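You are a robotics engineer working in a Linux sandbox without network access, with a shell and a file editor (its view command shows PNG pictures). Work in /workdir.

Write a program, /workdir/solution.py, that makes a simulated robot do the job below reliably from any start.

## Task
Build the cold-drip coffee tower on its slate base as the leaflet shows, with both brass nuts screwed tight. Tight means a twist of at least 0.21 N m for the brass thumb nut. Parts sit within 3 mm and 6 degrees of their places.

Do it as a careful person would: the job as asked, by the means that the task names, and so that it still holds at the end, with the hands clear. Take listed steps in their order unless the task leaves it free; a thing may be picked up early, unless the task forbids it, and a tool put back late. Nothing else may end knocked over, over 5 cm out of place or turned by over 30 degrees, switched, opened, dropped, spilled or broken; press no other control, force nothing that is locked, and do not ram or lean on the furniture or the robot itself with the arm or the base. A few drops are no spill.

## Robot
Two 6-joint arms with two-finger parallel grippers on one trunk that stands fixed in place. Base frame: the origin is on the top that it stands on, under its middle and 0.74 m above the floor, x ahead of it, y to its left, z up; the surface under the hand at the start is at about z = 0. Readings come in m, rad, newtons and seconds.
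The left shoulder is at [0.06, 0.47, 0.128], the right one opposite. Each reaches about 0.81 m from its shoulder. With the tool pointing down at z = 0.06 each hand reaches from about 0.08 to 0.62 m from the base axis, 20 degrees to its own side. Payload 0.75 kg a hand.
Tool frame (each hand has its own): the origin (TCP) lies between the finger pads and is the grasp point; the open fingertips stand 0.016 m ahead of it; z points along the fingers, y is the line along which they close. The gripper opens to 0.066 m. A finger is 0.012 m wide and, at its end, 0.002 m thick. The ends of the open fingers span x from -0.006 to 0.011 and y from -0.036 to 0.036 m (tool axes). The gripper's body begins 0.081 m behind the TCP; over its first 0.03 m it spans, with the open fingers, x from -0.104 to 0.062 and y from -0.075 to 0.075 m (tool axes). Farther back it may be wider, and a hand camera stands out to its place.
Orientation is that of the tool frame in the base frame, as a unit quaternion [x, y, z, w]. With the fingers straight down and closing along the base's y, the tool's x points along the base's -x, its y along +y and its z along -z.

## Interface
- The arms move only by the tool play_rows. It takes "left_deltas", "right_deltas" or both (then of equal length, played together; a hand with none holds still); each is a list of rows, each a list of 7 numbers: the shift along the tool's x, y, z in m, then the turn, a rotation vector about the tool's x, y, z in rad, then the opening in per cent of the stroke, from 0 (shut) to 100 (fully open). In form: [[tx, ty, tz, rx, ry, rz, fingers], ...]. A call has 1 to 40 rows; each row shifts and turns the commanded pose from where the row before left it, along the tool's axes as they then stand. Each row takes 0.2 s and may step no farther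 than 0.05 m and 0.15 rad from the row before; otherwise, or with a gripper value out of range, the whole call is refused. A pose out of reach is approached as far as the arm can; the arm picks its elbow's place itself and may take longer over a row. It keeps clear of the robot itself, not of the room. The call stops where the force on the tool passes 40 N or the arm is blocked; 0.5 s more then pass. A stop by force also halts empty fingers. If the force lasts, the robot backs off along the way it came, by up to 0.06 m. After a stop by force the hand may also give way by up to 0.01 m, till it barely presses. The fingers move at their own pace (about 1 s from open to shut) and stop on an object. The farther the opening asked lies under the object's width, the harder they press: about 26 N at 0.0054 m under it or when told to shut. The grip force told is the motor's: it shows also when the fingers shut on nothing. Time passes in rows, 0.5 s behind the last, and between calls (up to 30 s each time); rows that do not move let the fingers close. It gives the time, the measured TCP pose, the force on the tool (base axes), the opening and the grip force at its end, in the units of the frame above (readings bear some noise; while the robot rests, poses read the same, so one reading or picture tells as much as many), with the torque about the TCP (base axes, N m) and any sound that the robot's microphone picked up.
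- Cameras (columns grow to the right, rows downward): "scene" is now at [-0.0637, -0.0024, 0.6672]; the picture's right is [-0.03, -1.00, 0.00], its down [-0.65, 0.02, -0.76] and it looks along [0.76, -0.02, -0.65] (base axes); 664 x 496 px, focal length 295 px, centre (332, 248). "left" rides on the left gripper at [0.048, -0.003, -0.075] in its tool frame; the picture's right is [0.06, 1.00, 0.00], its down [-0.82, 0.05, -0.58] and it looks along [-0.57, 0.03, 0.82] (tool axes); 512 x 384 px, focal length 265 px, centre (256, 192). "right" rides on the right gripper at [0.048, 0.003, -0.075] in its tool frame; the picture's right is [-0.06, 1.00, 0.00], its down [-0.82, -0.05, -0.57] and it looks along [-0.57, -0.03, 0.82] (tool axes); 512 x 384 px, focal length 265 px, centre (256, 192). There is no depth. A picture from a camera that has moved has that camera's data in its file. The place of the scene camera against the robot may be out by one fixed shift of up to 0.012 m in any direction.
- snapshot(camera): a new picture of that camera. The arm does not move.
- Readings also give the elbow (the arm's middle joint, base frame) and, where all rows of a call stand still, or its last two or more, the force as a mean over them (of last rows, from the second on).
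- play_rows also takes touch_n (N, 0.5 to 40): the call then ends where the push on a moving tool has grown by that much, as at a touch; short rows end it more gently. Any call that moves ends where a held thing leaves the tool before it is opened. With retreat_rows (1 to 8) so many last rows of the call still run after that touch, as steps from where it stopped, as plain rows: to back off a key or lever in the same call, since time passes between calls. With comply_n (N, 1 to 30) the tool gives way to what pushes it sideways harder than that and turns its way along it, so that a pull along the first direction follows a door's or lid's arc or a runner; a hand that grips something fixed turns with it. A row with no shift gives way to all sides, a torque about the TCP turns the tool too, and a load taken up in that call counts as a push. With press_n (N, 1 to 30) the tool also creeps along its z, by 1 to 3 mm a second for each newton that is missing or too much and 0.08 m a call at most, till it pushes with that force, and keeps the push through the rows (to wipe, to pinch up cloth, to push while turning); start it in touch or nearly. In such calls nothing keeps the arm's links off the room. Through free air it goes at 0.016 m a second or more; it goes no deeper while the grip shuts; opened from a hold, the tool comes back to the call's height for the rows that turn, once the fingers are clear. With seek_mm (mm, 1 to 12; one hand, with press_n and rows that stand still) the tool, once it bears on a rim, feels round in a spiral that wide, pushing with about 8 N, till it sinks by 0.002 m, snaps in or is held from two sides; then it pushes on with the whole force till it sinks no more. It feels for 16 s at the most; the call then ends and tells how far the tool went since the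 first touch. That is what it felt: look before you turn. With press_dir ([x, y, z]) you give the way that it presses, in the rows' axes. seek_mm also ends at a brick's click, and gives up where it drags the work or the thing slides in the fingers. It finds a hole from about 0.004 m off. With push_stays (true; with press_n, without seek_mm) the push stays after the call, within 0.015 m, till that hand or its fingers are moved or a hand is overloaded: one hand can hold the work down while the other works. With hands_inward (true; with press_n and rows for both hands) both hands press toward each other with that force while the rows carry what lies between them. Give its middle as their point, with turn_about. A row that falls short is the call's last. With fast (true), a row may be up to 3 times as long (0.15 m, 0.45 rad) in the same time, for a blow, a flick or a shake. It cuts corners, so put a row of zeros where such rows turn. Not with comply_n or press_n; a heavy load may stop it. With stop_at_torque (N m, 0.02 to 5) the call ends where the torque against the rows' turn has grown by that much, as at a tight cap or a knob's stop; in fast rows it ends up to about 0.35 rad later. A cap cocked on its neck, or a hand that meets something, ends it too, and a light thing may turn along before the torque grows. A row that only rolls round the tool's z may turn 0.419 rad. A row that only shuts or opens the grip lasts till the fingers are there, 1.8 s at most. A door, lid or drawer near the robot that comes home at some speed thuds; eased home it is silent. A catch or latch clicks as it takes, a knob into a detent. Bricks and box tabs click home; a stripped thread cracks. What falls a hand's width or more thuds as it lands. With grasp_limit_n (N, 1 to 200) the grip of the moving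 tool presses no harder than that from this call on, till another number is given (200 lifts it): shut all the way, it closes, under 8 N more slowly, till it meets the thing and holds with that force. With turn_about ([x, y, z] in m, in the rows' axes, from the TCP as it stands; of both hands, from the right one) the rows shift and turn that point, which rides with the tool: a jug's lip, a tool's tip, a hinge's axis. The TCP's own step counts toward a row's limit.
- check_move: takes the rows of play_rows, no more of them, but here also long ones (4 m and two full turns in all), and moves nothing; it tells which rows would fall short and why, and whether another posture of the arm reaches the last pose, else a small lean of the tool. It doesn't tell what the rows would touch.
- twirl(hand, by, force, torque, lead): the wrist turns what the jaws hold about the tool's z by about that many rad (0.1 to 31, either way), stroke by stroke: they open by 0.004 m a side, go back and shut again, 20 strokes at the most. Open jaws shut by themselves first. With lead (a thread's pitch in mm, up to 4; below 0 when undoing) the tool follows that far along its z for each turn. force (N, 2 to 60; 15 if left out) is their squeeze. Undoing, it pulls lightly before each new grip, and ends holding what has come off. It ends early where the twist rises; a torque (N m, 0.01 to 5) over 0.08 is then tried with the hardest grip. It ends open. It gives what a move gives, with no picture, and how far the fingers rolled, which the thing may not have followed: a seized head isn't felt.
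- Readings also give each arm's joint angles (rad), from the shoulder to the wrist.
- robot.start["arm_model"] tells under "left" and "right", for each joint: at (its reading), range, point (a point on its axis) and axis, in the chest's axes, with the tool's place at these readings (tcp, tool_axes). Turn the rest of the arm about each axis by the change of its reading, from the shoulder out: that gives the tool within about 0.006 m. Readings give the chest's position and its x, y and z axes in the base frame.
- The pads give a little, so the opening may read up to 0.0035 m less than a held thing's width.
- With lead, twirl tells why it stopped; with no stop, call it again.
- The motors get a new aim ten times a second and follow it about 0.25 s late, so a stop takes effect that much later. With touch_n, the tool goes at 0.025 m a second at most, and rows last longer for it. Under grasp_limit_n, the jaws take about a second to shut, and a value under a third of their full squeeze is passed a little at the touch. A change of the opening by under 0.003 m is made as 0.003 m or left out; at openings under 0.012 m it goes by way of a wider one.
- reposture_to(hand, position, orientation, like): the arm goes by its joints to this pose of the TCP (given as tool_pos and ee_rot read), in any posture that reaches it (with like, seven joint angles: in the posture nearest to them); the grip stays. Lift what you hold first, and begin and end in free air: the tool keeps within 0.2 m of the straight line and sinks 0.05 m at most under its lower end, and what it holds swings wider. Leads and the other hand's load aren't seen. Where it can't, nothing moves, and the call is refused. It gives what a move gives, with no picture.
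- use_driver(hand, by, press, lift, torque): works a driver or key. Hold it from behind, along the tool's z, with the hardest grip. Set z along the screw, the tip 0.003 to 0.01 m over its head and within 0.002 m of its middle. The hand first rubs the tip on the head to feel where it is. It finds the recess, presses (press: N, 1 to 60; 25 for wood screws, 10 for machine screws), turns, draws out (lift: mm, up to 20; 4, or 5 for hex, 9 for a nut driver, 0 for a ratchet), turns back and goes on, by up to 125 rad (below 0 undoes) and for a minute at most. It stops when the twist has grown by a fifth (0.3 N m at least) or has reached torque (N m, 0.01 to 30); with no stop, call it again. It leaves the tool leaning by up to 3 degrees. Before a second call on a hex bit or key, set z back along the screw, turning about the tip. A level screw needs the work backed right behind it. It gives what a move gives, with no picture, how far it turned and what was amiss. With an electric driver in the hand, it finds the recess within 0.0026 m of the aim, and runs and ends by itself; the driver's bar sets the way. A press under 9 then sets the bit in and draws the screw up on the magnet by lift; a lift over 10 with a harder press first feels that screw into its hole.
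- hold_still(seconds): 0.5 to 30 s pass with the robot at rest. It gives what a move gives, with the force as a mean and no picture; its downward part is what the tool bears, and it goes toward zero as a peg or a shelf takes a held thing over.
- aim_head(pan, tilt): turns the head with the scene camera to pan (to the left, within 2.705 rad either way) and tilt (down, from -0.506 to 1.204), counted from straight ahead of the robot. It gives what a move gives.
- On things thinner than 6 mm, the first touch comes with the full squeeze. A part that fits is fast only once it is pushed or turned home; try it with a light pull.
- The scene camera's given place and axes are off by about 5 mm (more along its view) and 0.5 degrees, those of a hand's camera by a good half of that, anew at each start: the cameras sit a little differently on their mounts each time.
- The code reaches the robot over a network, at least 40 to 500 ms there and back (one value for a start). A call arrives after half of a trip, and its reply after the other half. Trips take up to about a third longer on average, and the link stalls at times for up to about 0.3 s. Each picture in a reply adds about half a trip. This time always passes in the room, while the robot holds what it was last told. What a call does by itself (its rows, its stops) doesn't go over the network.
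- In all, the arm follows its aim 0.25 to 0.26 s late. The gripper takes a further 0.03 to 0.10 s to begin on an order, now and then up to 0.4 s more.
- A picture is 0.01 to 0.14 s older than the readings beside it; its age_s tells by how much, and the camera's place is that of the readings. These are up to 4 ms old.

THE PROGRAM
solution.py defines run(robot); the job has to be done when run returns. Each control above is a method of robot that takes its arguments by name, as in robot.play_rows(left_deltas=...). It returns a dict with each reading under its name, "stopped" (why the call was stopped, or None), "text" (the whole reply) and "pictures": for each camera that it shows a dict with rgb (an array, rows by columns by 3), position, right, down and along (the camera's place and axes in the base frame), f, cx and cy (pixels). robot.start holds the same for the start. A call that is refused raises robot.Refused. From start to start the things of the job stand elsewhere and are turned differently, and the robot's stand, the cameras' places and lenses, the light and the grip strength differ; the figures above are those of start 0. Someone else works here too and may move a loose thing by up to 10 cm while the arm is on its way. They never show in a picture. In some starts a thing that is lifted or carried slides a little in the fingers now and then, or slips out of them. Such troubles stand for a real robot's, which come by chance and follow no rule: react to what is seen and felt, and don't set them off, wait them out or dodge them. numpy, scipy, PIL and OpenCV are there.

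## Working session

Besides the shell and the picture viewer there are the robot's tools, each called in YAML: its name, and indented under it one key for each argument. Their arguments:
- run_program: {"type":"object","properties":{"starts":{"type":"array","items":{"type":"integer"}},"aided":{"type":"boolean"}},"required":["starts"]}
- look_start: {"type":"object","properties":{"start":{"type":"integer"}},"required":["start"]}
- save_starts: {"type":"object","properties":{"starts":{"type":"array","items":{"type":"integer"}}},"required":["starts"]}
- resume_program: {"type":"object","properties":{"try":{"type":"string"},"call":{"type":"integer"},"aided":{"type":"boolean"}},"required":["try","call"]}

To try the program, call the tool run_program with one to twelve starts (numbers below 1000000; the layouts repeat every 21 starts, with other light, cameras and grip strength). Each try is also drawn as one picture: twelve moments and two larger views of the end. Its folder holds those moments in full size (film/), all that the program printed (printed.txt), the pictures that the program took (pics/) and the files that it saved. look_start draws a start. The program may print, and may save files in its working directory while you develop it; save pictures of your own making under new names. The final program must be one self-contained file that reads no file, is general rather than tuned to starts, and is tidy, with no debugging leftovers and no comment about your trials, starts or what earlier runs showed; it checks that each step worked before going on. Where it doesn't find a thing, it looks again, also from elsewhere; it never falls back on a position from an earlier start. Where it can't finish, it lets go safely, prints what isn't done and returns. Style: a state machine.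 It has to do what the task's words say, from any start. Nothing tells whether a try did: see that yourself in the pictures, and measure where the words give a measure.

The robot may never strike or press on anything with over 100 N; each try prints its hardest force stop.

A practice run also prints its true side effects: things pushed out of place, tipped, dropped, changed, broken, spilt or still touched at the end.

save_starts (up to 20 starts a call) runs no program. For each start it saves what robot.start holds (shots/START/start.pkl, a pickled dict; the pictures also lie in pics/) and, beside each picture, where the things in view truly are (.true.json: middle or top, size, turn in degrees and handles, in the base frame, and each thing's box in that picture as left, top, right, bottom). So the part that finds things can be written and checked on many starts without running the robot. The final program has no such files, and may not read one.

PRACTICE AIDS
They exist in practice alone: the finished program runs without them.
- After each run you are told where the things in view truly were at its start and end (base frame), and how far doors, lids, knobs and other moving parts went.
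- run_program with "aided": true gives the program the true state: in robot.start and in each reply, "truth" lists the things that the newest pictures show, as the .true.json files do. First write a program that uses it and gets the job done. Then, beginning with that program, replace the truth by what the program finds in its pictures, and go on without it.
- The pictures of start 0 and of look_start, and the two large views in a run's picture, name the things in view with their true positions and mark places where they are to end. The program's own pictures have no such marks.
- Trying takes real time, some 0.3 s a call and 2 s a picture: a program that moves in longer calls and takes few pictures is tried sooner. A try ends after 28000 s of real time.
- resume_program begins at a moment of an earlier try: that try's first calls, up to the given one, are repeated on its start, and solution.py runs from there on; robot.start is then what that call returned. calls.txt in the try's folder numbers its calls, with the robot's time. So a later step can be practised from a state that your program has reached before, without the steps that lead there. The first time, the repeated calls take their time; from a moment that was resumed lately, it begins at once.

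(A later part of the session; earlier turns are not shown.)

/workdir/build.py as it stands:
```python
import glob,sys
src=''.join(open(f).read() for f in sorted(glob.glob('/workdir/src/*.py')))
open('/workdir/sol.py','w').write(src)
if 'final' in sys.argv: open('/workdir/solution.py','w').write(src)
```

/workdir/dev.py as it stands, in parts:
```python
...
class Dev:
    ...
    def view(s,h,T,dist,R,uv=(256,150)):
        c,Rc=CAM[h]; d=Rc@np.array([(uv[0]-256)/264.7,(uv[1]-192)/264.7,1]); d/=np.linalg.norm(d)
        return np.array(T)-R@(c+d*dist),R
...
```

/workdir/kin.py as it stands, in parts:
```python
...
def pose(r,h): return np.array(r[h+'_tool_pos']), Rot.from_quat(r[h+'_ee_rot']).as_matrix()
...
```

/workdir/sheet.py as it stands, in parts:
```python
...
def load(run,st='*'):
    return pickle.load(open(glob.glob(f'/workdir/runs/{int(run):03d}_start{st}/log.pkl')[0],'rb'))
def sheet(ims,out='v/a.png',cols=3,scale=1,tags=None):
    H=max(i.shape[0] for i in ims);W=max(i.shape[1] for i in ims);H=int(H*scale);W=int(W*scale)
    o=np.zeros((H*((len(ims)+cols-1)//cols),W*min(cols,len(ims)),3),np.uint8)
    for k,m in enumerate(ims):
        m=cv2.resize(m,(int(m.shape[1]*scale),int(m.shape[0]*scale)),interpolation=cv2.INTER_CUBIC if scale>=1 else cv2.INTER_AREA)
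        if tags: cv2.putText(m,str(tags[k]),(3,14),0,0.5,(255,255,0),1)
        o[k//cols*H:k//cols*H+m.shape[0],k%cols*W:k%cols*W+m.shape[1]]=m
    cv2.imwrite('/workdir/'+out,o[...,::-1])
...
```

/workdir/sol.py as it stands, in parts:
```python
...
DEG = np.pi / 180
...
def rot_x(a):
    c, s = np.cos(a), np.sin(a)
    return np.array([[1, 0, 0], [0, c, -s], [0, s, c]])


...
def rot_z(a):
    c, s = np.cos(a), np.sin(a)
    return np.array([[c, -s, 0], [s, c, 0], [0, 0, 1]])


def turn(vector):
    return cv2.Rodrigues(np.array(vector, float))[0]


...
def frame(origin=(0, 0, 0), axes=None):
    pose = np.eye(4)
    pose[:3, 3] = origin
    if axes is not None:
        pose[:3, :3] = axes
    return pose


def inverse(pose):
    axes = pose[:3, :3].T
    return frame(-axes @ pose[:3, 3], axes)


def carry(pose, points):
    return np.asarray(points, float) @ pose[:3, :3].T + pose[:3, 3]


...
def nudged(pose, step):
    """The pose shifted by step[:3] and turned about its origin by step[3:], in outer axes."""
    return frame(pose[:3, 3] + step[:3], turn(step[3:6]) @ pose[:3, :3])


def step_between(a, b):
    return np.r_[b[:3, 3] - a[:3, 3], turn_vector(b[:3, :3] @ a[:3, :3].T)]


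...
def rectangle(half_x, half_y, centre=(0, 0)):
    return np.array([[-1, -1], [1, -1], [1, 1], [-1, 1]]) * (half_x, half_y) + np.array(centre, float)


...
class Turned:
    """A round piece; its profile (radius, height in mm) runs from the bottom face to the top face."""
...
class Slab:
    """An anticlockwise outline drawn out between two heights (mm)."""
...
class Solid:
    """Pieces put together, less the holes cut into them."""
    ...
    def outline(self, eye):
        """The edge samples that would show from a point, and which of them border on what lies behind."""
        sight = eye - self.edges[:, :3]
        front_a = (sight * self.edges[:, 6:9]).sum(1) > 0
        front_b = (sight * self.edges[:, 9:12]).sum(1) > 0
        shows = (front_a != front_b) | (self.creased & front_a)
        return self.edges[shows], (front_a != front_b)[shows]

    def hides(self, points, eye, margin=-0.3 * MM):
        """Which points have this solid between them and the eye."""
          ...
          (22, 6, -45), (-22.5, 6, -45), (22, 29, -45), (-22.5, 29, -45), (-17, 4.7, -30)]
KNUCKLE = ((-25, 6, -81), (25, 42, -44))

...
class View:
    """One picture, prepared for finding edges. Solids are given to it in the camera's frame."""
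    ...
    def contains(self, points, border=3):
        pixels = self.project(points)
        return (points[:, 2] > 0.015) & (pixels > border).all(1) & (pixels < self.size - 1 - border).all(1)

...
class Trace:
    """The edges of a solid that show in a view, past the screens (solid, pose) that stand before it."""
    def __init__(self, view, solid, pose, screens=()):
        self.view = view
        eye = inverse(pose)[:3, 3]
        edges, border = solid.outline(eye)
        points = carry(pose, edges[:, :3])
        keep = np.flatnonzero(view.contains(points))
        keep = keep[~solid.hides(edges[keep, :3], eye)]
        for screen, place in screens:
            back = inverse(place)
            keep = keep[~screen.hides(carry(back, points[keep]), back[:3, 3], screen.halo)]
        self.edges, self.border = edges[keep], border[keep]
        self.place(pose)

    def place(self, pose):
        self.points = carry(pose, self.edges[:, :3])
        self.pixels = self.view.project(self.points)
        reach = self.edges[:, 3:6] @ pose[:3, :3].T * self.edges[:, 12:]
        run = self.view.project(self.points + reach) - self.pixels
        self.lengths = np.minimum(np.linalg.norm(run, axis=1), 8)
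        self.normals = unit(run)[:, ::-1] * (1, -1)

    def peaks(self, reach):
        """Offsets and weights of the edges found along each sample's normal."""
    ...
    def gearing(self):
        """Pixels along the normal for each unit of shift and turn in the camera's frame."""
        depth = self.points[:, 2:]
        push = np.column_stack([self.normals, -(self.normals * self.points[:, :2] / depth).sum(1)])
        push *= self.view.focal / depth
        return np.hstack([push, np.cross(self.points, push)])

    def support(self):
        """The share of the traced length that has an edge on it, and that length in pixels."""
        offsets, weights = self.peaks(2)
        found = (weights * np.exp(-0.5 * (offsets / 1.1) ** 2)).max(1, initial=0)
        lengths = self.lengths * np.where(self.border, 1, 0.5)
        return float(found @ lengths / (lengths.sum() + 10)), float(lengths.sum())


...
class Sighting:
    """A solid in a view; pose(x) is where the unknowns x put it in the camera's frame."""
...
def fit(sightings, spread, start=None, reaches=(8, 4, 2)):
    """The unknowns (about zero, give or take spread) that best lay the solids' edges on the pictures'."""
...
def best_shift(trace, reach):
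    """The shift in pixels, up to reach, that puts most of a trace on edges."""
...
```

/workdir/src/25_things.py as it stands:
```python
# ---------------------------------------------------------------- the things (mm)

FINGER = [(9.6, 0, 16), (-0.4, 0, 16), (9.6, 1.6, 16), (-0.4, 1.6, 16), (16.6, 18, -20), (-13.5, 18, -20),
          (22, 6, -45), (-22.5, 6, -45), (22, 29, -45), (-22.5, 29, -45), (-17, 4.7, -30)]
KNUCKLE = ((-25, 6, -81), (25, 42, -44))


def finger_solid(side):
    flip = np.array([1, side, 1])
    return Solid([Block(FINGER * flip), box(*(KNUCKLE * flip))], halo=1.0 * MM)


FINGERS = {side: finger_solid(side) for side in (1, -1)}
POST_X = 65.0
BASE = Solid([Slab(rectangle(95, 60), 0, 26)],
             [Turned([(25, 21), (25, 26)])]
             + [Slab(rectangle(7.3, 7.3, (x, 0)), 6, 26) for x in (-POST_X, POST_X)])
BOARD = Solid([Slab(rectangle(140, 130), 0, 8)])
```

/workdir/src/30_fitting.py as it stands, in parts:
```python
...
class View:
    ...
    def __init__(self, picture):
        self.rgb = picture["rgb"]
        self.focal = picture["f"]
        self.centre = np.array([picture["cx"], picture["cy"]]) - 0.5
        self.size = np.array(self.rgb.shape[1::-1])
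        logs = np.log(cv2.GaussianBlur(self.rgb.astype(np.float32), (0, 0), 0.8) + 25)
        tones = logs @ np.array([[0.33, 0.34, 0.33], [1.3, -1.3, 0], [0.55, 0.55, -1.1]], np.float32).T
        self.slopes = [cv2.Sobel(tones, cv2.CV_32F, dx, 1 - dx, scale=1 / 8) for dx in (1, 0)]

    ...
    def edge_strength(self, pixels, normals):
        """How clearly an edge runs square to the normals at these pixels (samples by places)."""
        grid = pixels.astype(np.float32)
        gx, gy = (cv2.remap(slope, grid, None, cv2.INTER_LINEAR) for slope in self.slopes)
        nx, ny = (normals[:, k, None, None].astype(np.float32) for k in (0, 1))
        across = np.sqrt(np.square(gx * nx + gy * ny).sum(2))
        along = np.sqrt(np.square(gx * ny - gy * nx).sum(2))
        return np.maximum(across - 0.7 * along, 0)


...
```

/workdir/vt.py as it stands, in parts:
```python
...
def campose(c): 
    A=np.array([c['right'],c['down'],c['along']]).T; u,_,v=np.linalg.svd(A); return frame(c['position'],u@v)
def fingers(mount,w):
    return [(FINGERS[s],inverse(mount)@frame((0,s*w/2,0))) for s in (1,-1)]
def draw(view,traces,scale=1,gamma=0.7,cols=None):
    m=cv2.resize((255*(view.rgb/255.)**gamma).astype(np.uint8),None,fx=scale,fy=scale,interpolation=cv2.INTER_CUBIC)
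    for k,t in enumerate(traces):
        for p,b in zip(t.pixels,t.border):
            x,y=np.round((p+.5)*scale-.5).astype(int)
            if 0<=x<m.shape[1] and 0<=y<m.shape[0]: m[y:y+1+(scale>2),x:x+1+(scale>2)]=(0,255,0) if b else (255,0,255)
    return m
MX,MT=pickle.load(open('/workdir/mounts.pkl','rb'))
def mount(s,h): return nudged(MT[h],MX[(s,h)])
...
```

View /workdir/v/a.png

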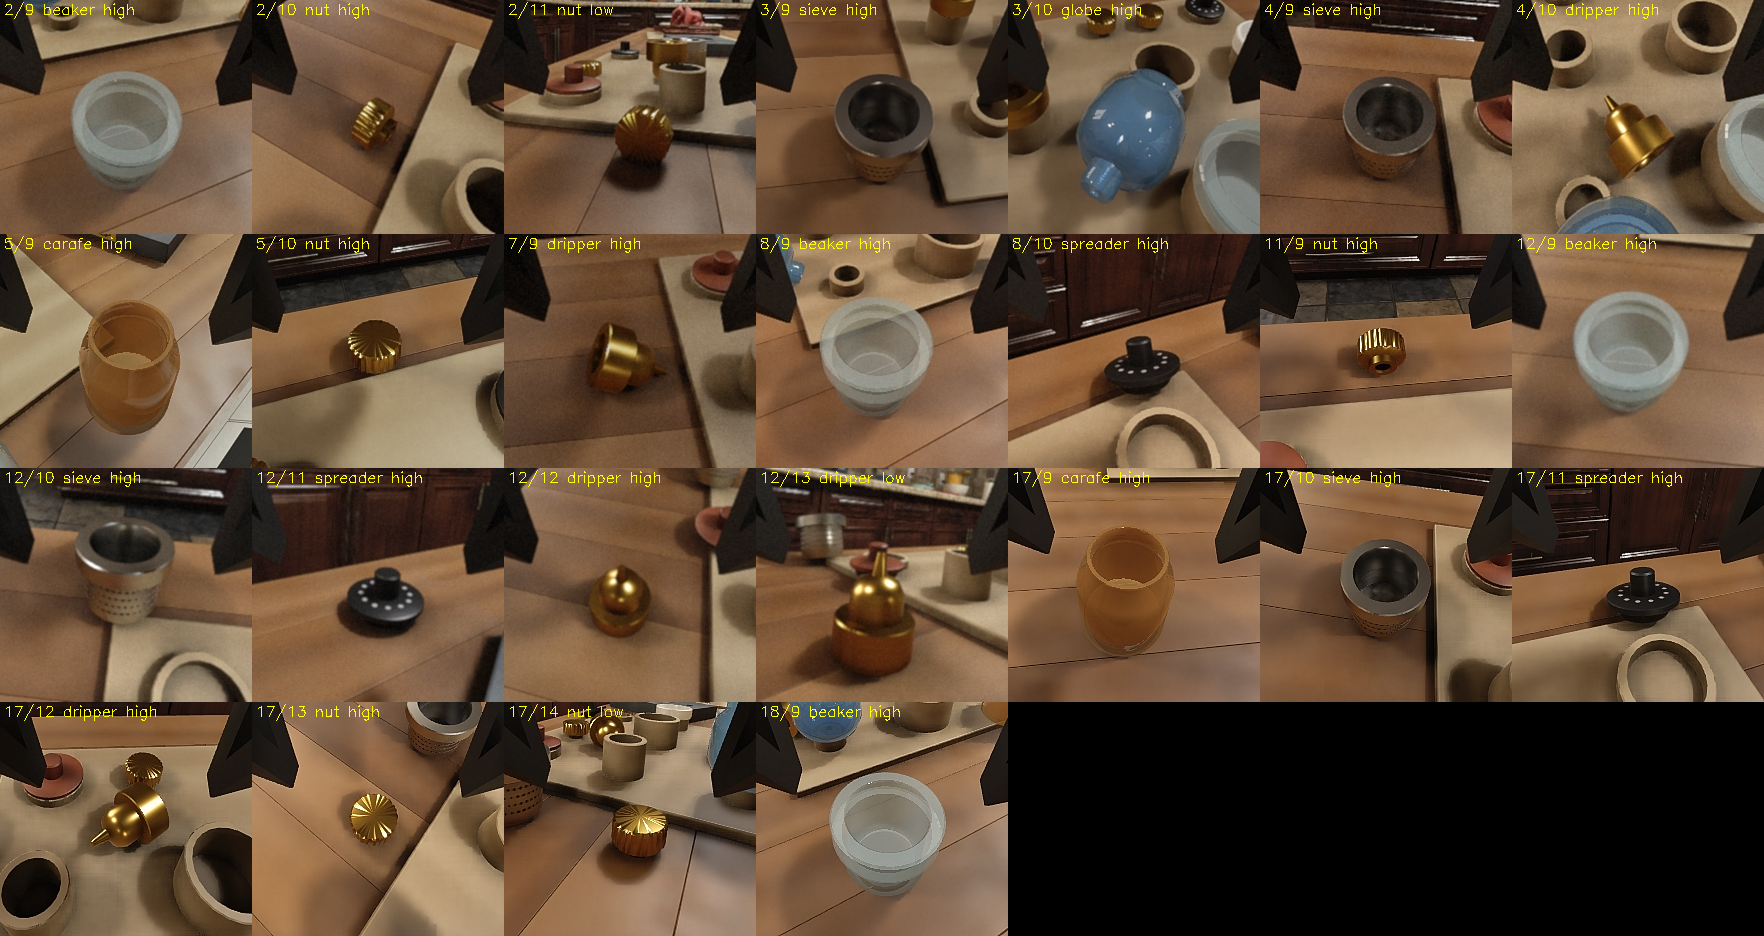

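```bash
cd /workdir && sed -i "s/        self.edges, self.border = edges\[keep\], border\[keep\]/        self.edges, self.border = edges[keep], border[keep]/" src/30_fitting.py && cat > shapes.py <<'E'
from sol import *
def shelf_outline(half,boss,span):
    a=np.arcsin(half/boss); e=np.linspace(-np.pi/2,np.pi/2,17); b=np.linspace(a,np.pi-a,19)
    h=np.vstack([np.c_[span+half*np.cos(e),half*np.sin(e)],np.c_[boss*np.cos(b),boss*np.sin(b)]])
    return np.vstack([h,-h])
def ring(x,y,ro,ri,h): return Turned([(ri,8),(ro,8),(ro,h),(ri,h),(ri,8)],(x,y))
MAKE={
'base':lambda hx,hy,top,r,fl,px,s: Solid([Slab(rectangle(hx,hy),0,top)],[Turned([(r,fl),(r,top)])]+[Slab(rectangle(s,s,(x,0)),6,top) for x in (-px,px)]),
'fboard':lambda hx,hy,t,w,y1,y2,y3,y4,a,b,c,d,h: Solid([Slab(rectangle(hx,hy),0,t)]+[Slab(rectangle((q-p)/2,w,((p+q)/2,y)),t,h) for p,q,y in ((a,b,y1),(a,b,y2),(c,d,y3),(c,d,y4))]),
'gboard':lambda hx,hy,*r: Solid([Slab(rectangle(hx,hy),0,8)]+[ring(x,y,*r[3*k:3*k+3]) for k,(x,y) in enumerate([(-98,-5),(0,-5),(98,-5),(0,85),(98,85),(-98,-90),(98,-90)])]),
'post':lambda t,z0,s,z1,r,z2,r3,z3: Solid([Slab(rectangle(t,t),z0,0),Slab(rectangle(s,s),0,z1),Turned([(r,z1),(r,z2),(r3,z2),(r3,z3)])]),
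'wide':lambda half,boss,span,t,r,e: Solid([Slab(shelf_outline(half,boss,span),0,t)],[Turned([(r,0),(r,t)])]+[Turned([(e,0),(e,t)],(x,0)) for x in (-span,span)]),
}
MAKE['narrow']=MAKE['wide']
PAR={'base':[95,60,26,28.7,22,65,7.2],'fboard':[140,130,8,3.5,45,-35,-4,-60,-20,130,-120,-40,16],
'gboard':[140,130,24,20,29,25,20,41,17,13,37,29,25,41,14,10,21,21,17,14,21,17,14],
'post':[6.5,-18,10,102,7.3,181,3.8,204],'wide':[16,33,65,10,25,8.2],'narrow':[16,23,65,10,13,5]}
E
cat > bundle.py <<'E'
from vt import *
import shapes,os,time
class Obj:
    def __init__(s,kind,pose,sd): s.kind,s.pose,s.pose0,s.sd=kind,pose,pose,np.array(sd,float)
def trace_idx(view,solid,pose,screens):
    E=solid.edges; solid.edges=np.c_[E,np.arange(len(E))]
    t=Trace.__new__(Trace); t.view=view; eye=inverse(pose)[:3,3]; edges,border=solid.outline(eye); solid.edges=E
    points=carry(pose,edges[:,:3]); keep=np.flatnonzero(view.contains(points)); keep=keep[~solid.hides(edges[keep,:3],eye)]
    for sc,pl in screens:
        b=inverse(pl); keep=keep[~sc.hides(carry(b,points[keep]),b[:3,3],sc.halo)]
    t.edges,t.border,t.idx=edges[keep,:-1],border[keep],edges[keep,-1].astype(int); t.place(pose); return t
def twist(cam,origin):
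    R=cam[:3,:3].T; o=R@(origin-cam[:3,3]); J=np.zeros((6,6)); J[:3,:3]=R; J[3:,3:]=R; J[:3,3:]=np.cross(o,R.T).T; return J
def solve(pics,PAR,free,reaches,psd=1.5,verbose=True):
    "pics: Obj with .view,.things,.screens"
    objs=list(pics)+list({id(t):t for p in pics for t in p.things}.values()); N=0
    for o in objs: o.sl=slice(N,N+6); N+=6
    psl={}
    for k in free: psl[k]=slice(N,N+len(PAR[k])); N+=len(PAR[k])
    kinds={t.kind for p in pics for t in p.things}; P0={k:np.array(PAR[k],float) for k in PAR}
    for reach in reaches:
        S={k:shapes.MAKE[k](*PAR[k]) for k in kinds}; D={}
        for k in free:
            PAR[k]=np.array(PAR[k],float)+1e-3*np.random.rand(len(PAR[k])); S[k]=shapes.MAKE[k](*PAR[k]); d=[]
            for e in np.eye(len(PAR[k])):
                E=shapes.MAKE[k](*(PAR[k]+e*1e-7)).edges
                d.append((E[:,:3]-S[k].edges[:,:3])/1e-7 if len(E)==len(S[k].edges) else 0*S[k].edges[:,:3])
            D[k]=np.stack(d,-1)
        obs=[]
        for p in pics:
            B=inverse(p.pose); p.traces=[]
            for t in p.things:
                tr=trace_idx(p.view,S[t.kind],B@t.pose,p.screens+[(S[u.kind],B@u.pose) for u in p.things if u is not t]); p.traces.append(tr)
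                if len(tr.idx)==0: continue
                g=tr.gearing(); G=[-g@twist(p.pose,p.pose[:3,3]),g@twist(p.pose,t.pose[:3,3])]; ix=[p.sl,t.sl]
                if t.kind in free: G.append(np.einsum('ni,nip->np',g[:,:3]@(B@t.pose)[:3,:3],D[t.kind][tr.idx])); ix.append(psl[t.kind])
                obs.append((np.hstack(G),np.r_[tuple(ix)],*tr.peaks(reach+2),tr.lengths))
        pr=np.zeros(N); x0=np.zeros(N)
        for o in objs: pr[o.sl]=o.sd**-2.; x0[o.sl]=step_between(o.pose0,o.pose)
        for k in free: pr[psl[k]]=psd**-2.; x0[psl[k]]=PAR[k]-P0[k]
        ch=np.zeros(N)
        for blur in np.geomspace(max(reach/2,.8),max(reach/5,.6),6):
            H=np.diag(pr); b=-pr*x0; ss=sw=0
            for G,ix,off,w,l in obs:
                be=w*np.exp(-.5*((off-(G@ch[ix])[:,None])/blur)**2); tot=be.sum(1); tg=(be*off).sum(1)/(tot+1e-9); ww=tot/(tot+.2)*l/8/blur**2
                W=G.T*ww; H[np.ix_(ix,ix)]+=W@G; b[ix]+=W@tg; ss+=ww@(tg-G@ch[ix])**2; sw+=ww.sum()
            ch=np.linalg.solve(H,b)
        for o in objs: o.pose=nudged(o.pose,ch[o.sl])
        for k in free: PAR[k]=PAR[k]+ch[psl[k]]
        if verbose: print('reach',reach,'rms %.2f'%np.sqrt(ss/sw),flush=True)
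    C=np.linalg.inv(H)
    for o in objs: o.C=C[o.sl,o.sl]
    for k in free: print(k,np.round(PAR[k],1).tolist(),'\n   sd',np.sqrt(np.diag(C))[psl[k]].round(1))
    for p in pics:
        for t,tr in zip(p.things,p.traces): tr.place(inverse(p.pose)@t.pose)
FLAT=[.0003,.0003,.0001,.001,.001,.006]
def rigid(T):
    out=[]
    for t in T:
        n=t['name']; c=np.array(t['centre'])
        if 'yaw' not in t: continue
        R=rot_z(t['yaw']*DEG)
        if 'slate' in n: out.append(Obj('base',frame(c*[1,1,0],R),FLAT))
        if 'frame board' in n: out.append(Obj('fboard',frame(c*[1,1,0],R),FLAT))
        if 'glassware' in n: out.append(Obj('gboard',frame(c*[1,1,0],R),FLAT))
        if 'shelf' in n: out.append(Obj(n.split()[0],frame(c-[0,0,.005],R),FLAT))
        if 'post' in n: R=R@rot_x(-np.pi/2); out.append(Obj('post',frame(c-R[:,2]*.093,R),[.001,.0003,.0001,.001,.001,.006]))
    return out
def shot_truth(s):
    T={}
    for c in ('scene','left','right'):
        for t in json.load(open(f'/workdir/shots/{s}/pics/000_{c}.true.json'))['things']: T[t['name'],tuple(t['centre'])]=t
    return list(T.values())
def mkpic(e,s,things,cam=None,sd=[.01]*3+[.08]*3):
    h=e['cam']; v=View(e['pic'])
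    if h=='scene': c=campose(e['pic']); scr=[]
    else: M=mount(s,h); c=campose(e['pic'])@inverse(MT[h])@M; scr=fingers(M,e['r'][h+'_gripper_width'])
    p=Obj('cam',c,sd); p.view,p.things,p.screens,p.e,p.s=v,things,scr,e,s
    if cam is not None: p.pose=cam
    return p
def coarse(p,S,rolls=(-4,-2,0,2,4)):
    best=None
    for roll in rolls:
        c=p.pose0@frame(axes=rot_z(roll*DEG)); trs=[Trace(p.view,S[t.kind],inverse(c)@t.pose,p.screens) for t in p.things]
        a=trs[0]
        for k in ('edges','pixels','normals','lengths'): setattr(a,k,np.concatenate([getattr(t,k) for t in trs]))
        sh=best_shift(a,30)/p.view.focal*.85; c=c@frame(axes=turn([sh[1],-sh[0],0]))
        Sg=[Sighting(p.view,S[t.kind],(lambda x,P=t.pose:inverse(nudged(p.pose0,x))@P),p.screens) for t in p.things]
        x,C,tr=fit(Sg,[.008]*3+[.06]*3,step_between(p.pose0,c),reaches=(14,8,4,2)); sc=sum(a*b for a,b in (t.support() for t in tr))
        if best is None or sc>best[0]: best=sc,x,sum(t.support()[1] for t in tr)
    p.pose=nudged(p.pose0,best[1]); p.q=best[0]/max(best[2],1); p.len=best[2]
E
python3 - <<'E'
import re
s=open('/workdir/src/25_things.py').read()
s=s.replace("KNUCKLE = ((-25, 6, -81), (25, 42, -44))","KNUCKLE = ((-25, 6, -75), (25, 26, -44))")
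open('/workdir/src/25_things.py','w').write(s)
E
python3 build.py
cat > b1.py <<'E'
from bundle import *
PAR=dict(shapes.PAR); S={k:shapes.MAKE[k](*PAR[k]) for k in PAR}
ex={0:[('frame board',.481,-.306,93),('glassware',.492,.249,92)],19:[('frame board',.478,-.321,108),('glassware',.484,.247,92)]}
pics=[]
for s in (0,19):
    T=[t for t in shot_truth(s) if 'board' not in t['name']]+[dict(name=n,centre=[x,y,0],yaw=a) for n,x,y,a in ex[s]]; th=rigid(T)
    for t in th:
        if 'board' in t.kind and s==19: t.sd[[0,1,5]]=.003,.003,.02
    for e in (load(5)[:11]+load(5)[15:23] if s==0 else [])+load(8,s):
        p=mkpic(e,s,th); coarse(p,S,(-3,0,3)); print('%.2f/%d'%(p.q,p.len),end=' '); pics.append(p)
pickle.dump([(p.pose,p.q,p.len) for p in pics],open('b1c.pkl','wb'))
good=[p for p in pics if p.q>.25 and p.len>500]
solve(good,PAR,list(PAR),(8,6,4,3,2,2),psd=3)
sheet([draw(p.view,p.traces) for p in (good[1],good[3],good[5],good[8],good[10],good[14])],scale=1.2)
for p in pics: p.view=None; p.traces=None; p.screens=None
pickle.dump((PAR,good),open('b1.pkl','wb'))
E
time python3 b1.py
```

```text
0.49/3294 0.50/2729 0.41/4549 0.48/4593 0.32/3751 0.54/4166 0.48/2383 0.27/5073 0.51/4822 0.51/2490 0.28/2150 0.47/2114 0.21/2004 0.15/1136 0.30/2133 0.32/2709 0.37/2121 0.41/1586 0.33/934 0.35/3993 0.62/2509 0.34/4015 0.46/2715 0.40/3280 0.60/4526 0.55/3037 0.57/3413 0.49/4186 0.53/4369 0.57/4685 0.68/2231 0.62/4166 0.53/5203 0.52/4021 0.36/4693 0.20/4077 0.57/2970 0.58/2151 0.52/3546 0.56/4478 0.51/3242 0.53/2445 0.40/2145 0.52/2442 0.49/2326 0.32/1850 0.26/2434 0.55/2689 0.60/2810 0.54/1973 0.36/2802 0.53/2863 0.46/2474 0.42/3430 0.43/2304 0.38/2494 0.54/1955 0.44/2612 0.37/2832 0.53/3572 0.45/2277 0.28/4461 0.33/2840 0.49/3243 0.59/2171 0.45/3231 0.14/2095 0.29/2917 0.48/4036 0.53/2674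 0.50/3651 0.58/4458 0.56/4297 0.33/3917 0.60/2440 0.54/4191 0.65/4962 0.51/3793 0.17/4345 0.21/3451 0.15/2539 0.43/2235 0.38/3097 0.37/4441 0.18/2932 0.44/2493 0.29/2103 0.29/2408 0.40/2009 0.28/1757 0.38/2654 0.55/2567 0.30/2722 0.62/1757 0.40/2703 0.32/2679 0.47/2320 0.28/3152 0.28/2073 0.64/2185 0.29/1777 0.46/2529 0.33/2722 0.35/3309 0.35/2364 0.31/4334 0.54/3260 reach 8 rms 0.81
reach 6 rms 0.71
reach 4 rms 0.59
reach 3 rms 0.49
reach 2 rms 0.46
reach 2 rms 0.46
base [95.1, 59.9, 24.0, 28.9, 23.7, 65.2, 7.1] 
   sd [0.  0.  0.  0.  0.1 0.  0. ]
fboard [140.2, 130.1, 7.4, 2.2, 41.6, -40.3, -4.0, -65.3, -15.2, 125.2, -124.7, -43.6, 8.3] 
   sd [0.1 0.1 0.1 0.  0.1 0.1 0.1 0.1 0.1 0.1 0.2 0.2 0.1]
gboard [140.0, 129.7, 26.2, 26.2, 39.4, 25.0, 21.1, 40.8, 16.7, 16.8, 37.1, 28.8, 24.5, 40.6, 14.1, 9.9, 21.1, 20.1, 20.0, 14.1, 22.0, 22.0, 19.3] 
   sd [0.  0.  0.  0.  0.  0.  0.  0.1 0.  0.  0.1 0.  0.  0.1 0.1 0.1 0.1 0.  0.  0.  0.  0.  0.1]
post [6.8, -17.9, 9.8, 99.2, 7.3, 179.4, 3.1, 202.1] 
   sd [0.  0.1 0.  0.1 0.  0.1 0.  0.2]
wide [16.1, 33.3, 65.2, 8.8, 25.2, 8.4] 
   sd [0. 0. 0. 0. 0. 0.]
narrow [16.1, 23.1, 65.0, 8.9, 13.1, 4.8] 
   sd [0. 0. 0. 0. 0. 0.]
real	1m20.559s
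user	2m1.513s
sys	0m1.831s
```

View /workdir/v/a.png

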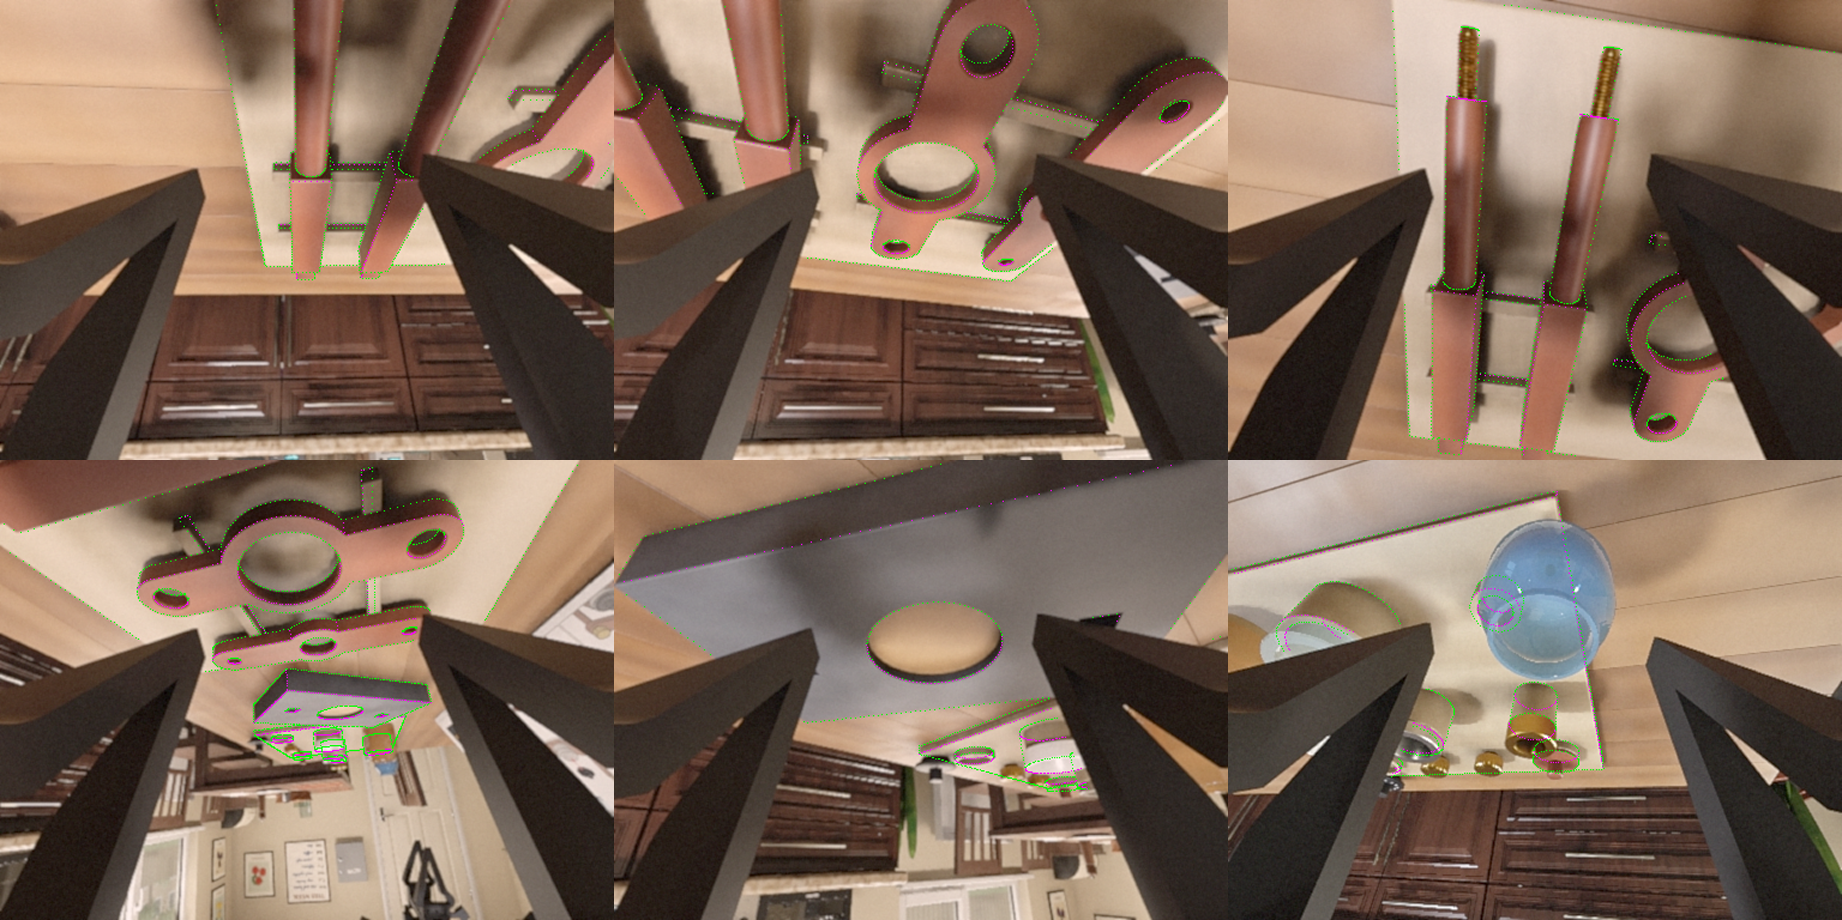

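```bash
cd /workdir && python3 - <<'E'
s=open('/workdir/src/30_fitting.py').read()
s=s.replace("""        logs = np.log(cv2.GaussianBlur(self.rgb.astype(np.float32), (0, 0), 0.8) + 25)
        tones = logs @ np""","""        smooth = cv2.GaussianBlur(self.rgb.astype(np.float32), (0, 0), 0.7)
        self.light = cv2.GaussianBlur(smooth.mean(2), (0, 0), 4) + 25
        tones = smooth @ np""")
s=s.replace("return np.maximum(across - 0.7 * along, 0)","light = cv2.remap(self.light, grid, None, cv2.INTER_LINEAR, borderMode=cv2.BORDER_REPLICATE)\n        return np.maximum(across - 0.7 * along, 0) / light.mean(1, keepdims=True)")
open('/workdir/src/30_fitting.py','w').write(s)
E
python3 build.py
cat > b2.py <<'E'
from bundle import *
_,pics=pickle.load(open('b1.pkl','rb'))
PAR={'base':[95,60,26,28.9,21,65,7.2],'fboard':[140,130,8,3,40,-40,-5,-65,-20,125,-122,-42,16],
'gboard':[140,130,24,20,29,25,21,41,17,13,37,29,24.5,41,14,10,21,20,16,14,21,17,14],
'post':[6.7,-19,10,100,7.4,180,3.3,203],'wide':[16,33,65,10,25,8.3],'narrow':[16,23,65,10,13,4.8]}
for p in pics: q=mkpic(p.e,p.s,[]); p.view,p.screens=q.view,q.screens
solve(pics,PAR,[],(10,6,4,2))
for p in pics: a=np.array([t.support() for t in p.traces]); p.q=a[:,0]@a[:,1]/a[:,1].sum()
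print(np.sort([p.q for p in pics]))
good=[p for p in pics if p.q>.38]
solve(good,PAR,list(PAR),(2,2,2,2,2,2),psd=2)
sheet([draw(p.view,p.traces) for p in (good[3],good[5],good[6],good[7],good[8],good[9])],scale=1.2)
for p in pics: p.view=None; p.traces=None; p.screens=None
pickle.dump((PAR,pics),open('b2.pkl','wb'))
E
export OMP_NUM_THREADS=1; time python3 b2.py
```

```text
reach 10 rms 0.86
reach 6 rms 0.68
reach 4 rms 0.56
reach 2 rms 0.47
[0.35 0.35 0.46 0.49 0.52 0.54 0.55 0.55 0.55 0.56 0.56 0.57 0.57 0.58 0.58 0.59 0.59 0.59 0.59 0.6  0.61 0.61 0.62 0.62 0.63 0.63 0.63 0.63 0.64 0.64 0.64 0.65 0.65 0.65 0.66 0.66 0.66 0.66 0.66
 0.67 0.67 0.67 0.67 0.67 0.67 0.68 0.68 0.68 0.68 0.68 0.69 0.69 0.69 0.69 0.69 0.69 0.69 0.7  0.7  0.71 0.71 0.71 0.71 0.71 0.72 0.72 0.72 0.72 0.72 0.72 0.72 0.72 0.72 0.72 0.73 0.73 0.73 0.73
 0.74 0.74 0.74 0.74 0.74 0.75 0.75 0.75 0.75 0.76 0.76 0.76 0.77 0.77 0.77 0.77 0.78 0.78 0.79 0.79 0.81]
reach 2 rms 0.41
reach 2 rms 0.40
reach 2 rms 0.40
reach 2 rms 0.40
reach 2 rms 0.39
reach 2 rms 0.39
base [94.8, 59.7, 24.5, 28.7, 19.1, 64.9, 7.4] 
   sd [0.  0.  0.  0.  0.1 0.  0. ]
fboard [139.4, 129.3, 7.8, 3.7, 42.2, -41.9, -5.2, -65.1, -20.5, 124.4, -120.6, -41.3, 15.4] 
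   sd [0.1 0.1 0.1 0.  0.  0.  0.1 0.1 0.1 0.1 0.3 0.1 0.1]
gboard [139.6, 129.2, 22.7, 22.8, 39.9, 25.1, 21.0, 40.8, 16.9, 12.7, 37.1, 28.7, 24.4, 40.7, 14.1, 10.1, 21.2, 21.3, 17.3, 16.0, 22.0, 18.4, 14.4] 
   sd [0.  0.  0.  0.  0.1 0.  0.  0.1 0.  0.1 0.1 0.  0.  0.1 0.1 0.1 0.1 0.  0.  0.  0.  0.1 0.1]
post [6.9, -18.5, 9.7, 99.0, 7.3, 178.9, 3.4, 201.6] 
   sd [0.  0.1 0.  0.1 0.  0.1 0.  0.2]
wide [16.0, 33.1, 64.9, 9.3, 25.2, 8.6] 
   sd [0. 0. 0. 0. 0. 0.]
narrow [16.0, 23.0, 64.9, 9.4, 13.2, 5.0] 
   sd [0. 0. 0. 0. 0. 0.]
real	0m43.035s
user	0m44.937s
sys	0m0.970s
```

View /workdir/v/a.png

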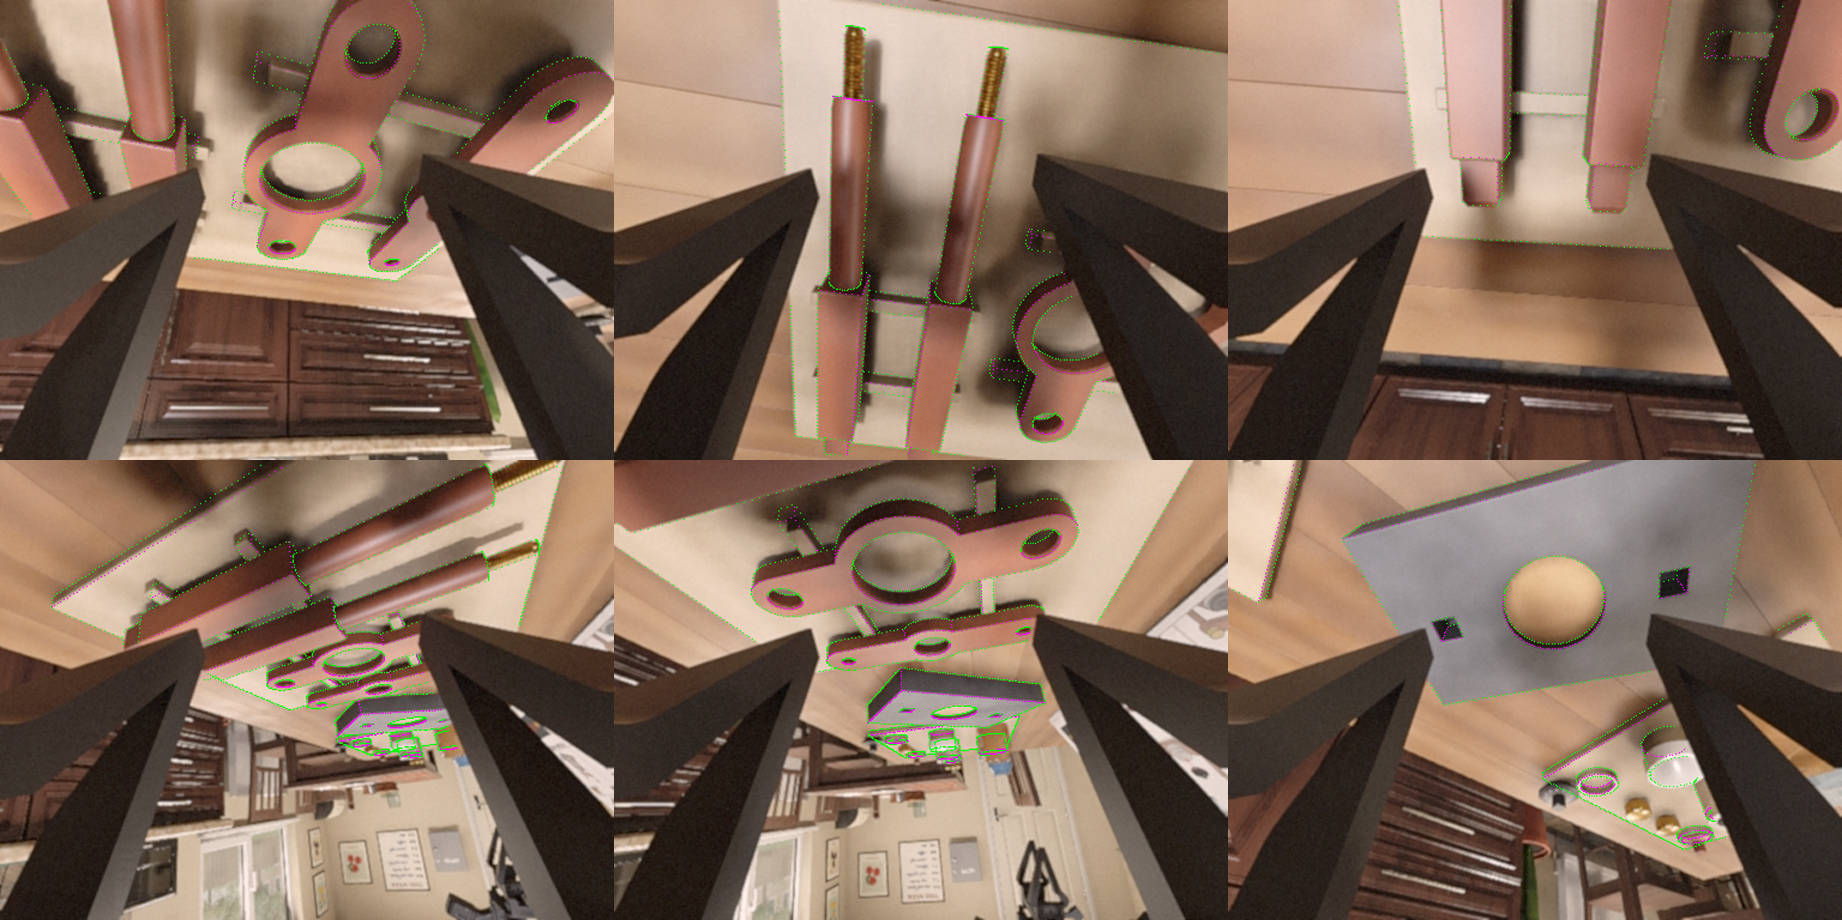

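```bash
cd /workdir && cat > am.py <<'E'
from bundle import *
from scipy.optimize import least_squares
PAR,pics=pickle.load(open('b2.pkl','rb'))
def chain(h,q):
    R=np.eye(3); o=kin.SH[h]; out=[]
    for k,(ax,off) in enumerate(((2,0),(1,0),(1,kin.UP),(2,[0,0,.3]),(1,0),(2,0))):
        o=o+R@(np.zeros(3)+off); out.append((o,R[:,ax])); R=R@(rot_z if ax==2 else rot_y)(q[k])
    return out,frame(o+R[:,2]*kin.L3,R)
def grav(h,q):
    J,T=chain(h,q); e=J[2][0]; w=J[3][0]
    M=[(1,.79,J[0][0]+(e-J[0][0])*.7),(2,.32,e+(w-e)*.35),(3,.41,e+(w-e)*.84),(4,.12,w+T[:3,2]*.045),(5,.55,carry(T,[-.008,0,-.095]))]
    return np.array([sum(np.cross(p-o,[0,0,-9.81*m])@a for l,m,p in M if l>=k) for k,(o,a) in enumerate(J)])
def jac(h,q):
    J,T=chain(h,q); return np.array([np.r_[np.cross(a,T[:3,3]-o),a] for o,a in J]).T
for s in (0,19):
  for h in ('left','right'):
    P=[p for p in pics if p.s==s and p.e['cam']==h and p.q>.5]
    Q=[kin.q6(p.e['r'],h) for p in P]; G=[grav(h,q) for q in Q]
    read=[campose(p.e['pic'])@inverse(MT[h]) for p in P]
    def res(z,use):
        z=z*use; r=[]
        for p,q,g,T0 in zip(P,Q,G,read):
            T=nudged(frame(kin.SH[h]),z[12:18]*.005)@frame(-kin.SH[h])@chain(h,q+z[:6]*.04+z[6:12]*g*[0,.01,.01,.05,.05,.05])[1]@inverse(chain(h,q)[1])@T0
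            c=T@nudged(mount(s,h),z[18:24]*[.001,.001,.001,.005,.005,.005])
            d=step_between(c,p.pose); r.append(np.r_[d[:3]/.001,d[3:]/.004])
        return np.r_[np.ravel(r),z]
    for name,use in (('off',[1]*6+[0]*18),('off+sag',[1]*12+[0]*12),('+mount',[1]*12+[0]*6+[1]*6),('all',[1]*24)):
        o=least_squares(res,np.zeros(24),args=(np.array(use),),loss='soft_l1'); r=o.fun[:-24].reshape(-1,6)*[1,1,1,.23,.23,.23]
        print(s,h,len(P),name,'rms',np.sqrt((r**2).mean(0)))
        if name in('+mount','all'): print('     off',o.x[:6]*.04/DEG,'sag deg/Nm',o.x[6:12]*[0,.01,.01,.05,.05,.05]/DEG,'base',o.x[12:18]*5,'mount',o.x[18:]*[1,1,1,.3,.3,.3])
    if s==0 and h=='right':
        for p,q,g,T0 in list(zip(P,Q,G,read))[8:]:
            T=p.pose@inverse(mount(s,h)); qq=q.copy(); A=inverse(chain(h,q)[1])@T0
            for _ in range(4): qq+=np.linalg.solve(jac(h,qq),step_between(chain(h,qq)[1]@A,T))
            print(q,g[1:],(qq-q)/DEG)
E
export OMP_NUM_THREADS=1; time python3 am.py
```

```text
0 left 25 off rms [1.03 1.26 0.98 0.23 0.15 0.12]
0 left 25 off+sag rms [1.   1.28 0.98 0.23 0.13 0.13]
0 left 25 +mount rms [0.76 1.08 0.97 0.22 0.13 0.12]
     off [ 2.13  0.13 -0.19 -4.82  1.04  4.3 ] sag deg/Nm [-0.   -0.03  0.04 -0.23 -0.72 -0.45] base [-11.17  31.3   -2.57  -4.89  -3.08  -6.76] mount [-0.89 -0.1  -1.   -0.04 -0.09  0.04]
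0 left 25 all rms [0.31 0.74 0.83 0.2  0.09 0.1 ]
     off [ 1.51 -0.2   0.05 -4.54  1.16  3.64] sag deg/Nm [-0.    0.   -0.06 -0.6   0.02 -0.01] base [ 3.07  3.04 -2.13 -2.09  0.69  0.34] mount [-0.74 -0.32 -1.33 -0.01 -0.09  0.06]
0 right 32 off rms [1.67 2.71 1.62 0.14 0.12 0.14]
0 right 32 off+sag rms [1.82 2.66 0.84 0.18 0.13 0.12]
0 right 32 +mount rms [0.81 2.28 0.81 0.17 0.11 0.05]
     off [ 0.1   2.1  -2.72 -1.75  2.02  0.49] sag deg/Nm [ 0.   -0.13  0.45 -0.72 -0.5   0.35] base [ -6.84 -55.73  22.41  13.1   -0.68  -7.1 ] mount [-2.09 -0.1  -2.26 -0.    0.05  0.01]
0 right 32 all rms [0.31 0.3  0.3  0.08 0.07 0.03]
     off [ 0.59 -0.25  0.42 -1.55  1.79  0.96] sag deg/Nm [-0.   -0.01  0.02 -0.44 -0.12  0.08] base [ 8.96  0.32 -0.29 -5.78 -0.57  0.16] mount [-1.21 -0.05 -0.22 -0.05 -0.01  0.02]
[ 0.03  0.25  1.79  0.7   1.11 -1.74] [ 5.54  3.01 -0.35 -0.07  0.  ] [ 0.79  1.17 -1.8  -1.88  2.23  1.74]
[ 0.82  0.67  0.9   0.01  1.4  -0.01] [ 7.94  3.46 -0.    0.15  0.  ] [-0.09  2.1  -3.41 -1.63  3.35  0.26]
[ 0.82  0.49  1.5   0.01  0.65 -0.01] [ 7.06  3.36 -0.    0.33  0.  ] [-0.18  1.14 -1.65 -1.32  2.64 -0.09]
[ 0.5  -0.13  2.    0.11  0.8  -0.22] [ 3.89  3.48 -0.05  0.31  0.  ] [ 0.04  1.54 -1.55 -1.54  2.2   0.34]
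[ 0.76  0.26  1.36 -0.1   1.16 -1.31] [ 6.11  3.54  0.02  0.23 -0.02] [ 0.13  1.35 -1.57 -1.6   2.32  0.39]
[ 0.57  0.41  1.08  0.01  1.65 -0.15] [ 6.71  3.35 -0.01  0.04  0.  ] [ 0.26  1.95 -2.87 -1.84  2.95  0.61]
[ 0.83  0.32  1.48 -0.05  1.    0.15] [6.38 3.48 0.03 0.25 0.  ] [-0.25  1.3  -1.63 -1.36  2.42 -0.09]
[ 0.71 -0.02  1.94 -0.14  0.71  0.29] [4.5  3.45 0.06 0.33 0.  ] [-0.29  1.32 -1.37 -1.14  2.1  -0.33]
[ 0.49  0.14  1.53 -0.04  1.16 -1.27] [ 5.45  3.49 -0.02  0.2  -0.01] [ 0.37  1.39 -1.61 -1.68  2.24  0.72]
[0.8  0.39 1.19 0.1  1.36 1.06] [ 6.68  3.46 -0.02  0.15  0.01] [-0.18  1.5  -1.98 -1.65  2.68  0.27]
[0.76 0.21 1.44 0.   1.25 0.94] [5.77 3.48 0.03 0.17 0.01] [-0.24  1.31 -1.53 -1.56  2.32  0.09]
[0.7  0.38 1.07 0.12 1.42 2.21] [ 6.63  3.43 -0.04  0.14  0.01] [ 0.04  1.37 -1.72 -1.79  2.49  0.46]
[0.79 0.29 1.28 0.13 1.28 2.23] [ 6.18  3.47 -0.04  0.15  0.01] [-0.18  1.08 -1.12 -1.66  2.24  0.23]
[0.57 0.21 1.35 0.01 1.5  0.06] [ 5.7   3.41 -0.    0.1   0.  ] [ 0.17  1.82 -2.33 -1.77  2.67  0.49]
[ 0.66  0.04  1.65  0.07  1.07 -1.84] [ 4.89  3.51 -0.08  0.22 -0.02] [ 0.23  1.14 -1.01 -1.69  1.97  0.6 ]
[ 0.9   0.29  1.41 -0.09  1.16  1.95] [6.2  3.44 0.09 0.15 0.01] [-0.27  1.1  -1.22 -1.66  2.28  0.08]
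[ 0.25 -0.04  2.07  0.79  0.56  2.56] [ 4.22  3.31 -0.21  0.16 -0.02] [ 0.44  1.13 -0.95 -1.96  1.75  1.1 ]
[0.49 0.6  0.71 0.02 1.89 0.08] [ 7.41  3.21 -0.01  0.01  0.  ] [ 0.29  3.68 -6.31 -1.82  4.75  0.58]
[ 0.62  0.21  1.54  0.05  1.31 -0.45] [ 5.68  3.34 -0.05  0.09  0.  ] [ 0.07  1.47 -1.73 -1.71  2.3   0.47]
[ 0.8   0.42  1.2  -0.02  1.36  0.17] [6.84 3.45 0.02 0.14 0.  ] [-0.07  1.53 -2.1  -1.73  2.62  0.26]
[ 0.8   0.37  1.44 -0.16  0.93  1.26] [6.6  3.48 0.12 0.25 0.01] [-0.24  1.1  -1.3  -1.41  2.06 -0.08]
[ 0.79  0.3   1.4  -0.11  1.18  0.61] [6.28 3.48 0.08 0.19 0.  ] [-0.21  1.45 -1.86 -1.51  2.47 -0.  ]
[ 0.51  0.45  1.03 -0.03  1.74 -0.43] [ 6.82  3.29 -0.   -0.01  0.  ] [ 0.31  2.1  -3.17 -1.81  3.05  0.59]
[0.64 0.37 1.24 0.   1.42 0.03] [ 6.58  3.42 -0.    0.11  0.  ] [ 0.12  1.67 -2.29 -1.76  2.66  0.45]
19 left 21 off rms [0.95 0.67 1.14 0.24 0.16 0.1 ]
19 left 21 off+sag rms [0.97 0.69 1.11 0.22 0.16 0.1 ]
19 left 21 +mount rms [0.64 0.57 1.04 0.2  0.15 0.08]
     off [-0.56  0.52 -0.29  1.54  0.06  2.92] sag deg/Nm [-0.   -0.03 -0.04  0.71 -0.31  0.02] base [  8.22   3.24   3.   -29.31 -27.28  14.2 ] mount [-1.07 -0.21 -0.2  -0.01 -0.12  0.05]
19 left 21 all rms [0.54 0.56 0.97 0.2  0.14 0.06]
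     off [-0.52  0.03 -0.36  1.76 -0.04  2.93] sag deg/Nm [ 0.   -0.01  0.03  0.49 -0.25 -0.19] base [-0.39 -1.12  0.56  0.62  6.92 -0.14] mount [-0.97 -0.28 -0.09 -0.   -0.14  0.05]
19 right 17 off rms [0.85 1.2  0.62 0.2  0.16 0.15]
19 right 17 off+sag rms [0.87 1.22 0.51 0.16 0.16 0.15]
19 right 17 +mount rms [0.31 0.47 0.45 0.11 0.06 0.11]
     off [-1.23 -0.23  0.88  3.24  0.31 -6.17] sag deg/Nm [-0.   -0.01 -0.25  0.85  0.25 -0.18] base [14.07 21.02 38.2  -3.76 -5.12  1.54] mount [-1.32 -0.59  0.66 -0.23  0.04  0.  ]
19 right 17 all rms [0.31 0.31 0.25 0.06 0.04 0.05]
     off [-0.9  -0.53 -0.08  2.89  0.4  -5.82] sag deg/Nm [-0.    0.01 -0.05  0.24  0.22 -0.06] base [ 0.26 -1.48 -0.79  0.49  7.4  -0.23] mount [-1.31 -0.42  0.25 -0.25  0.04 -0.01]
real	0m21.424s
user	0m21.328s
sys	0m0.088s
```

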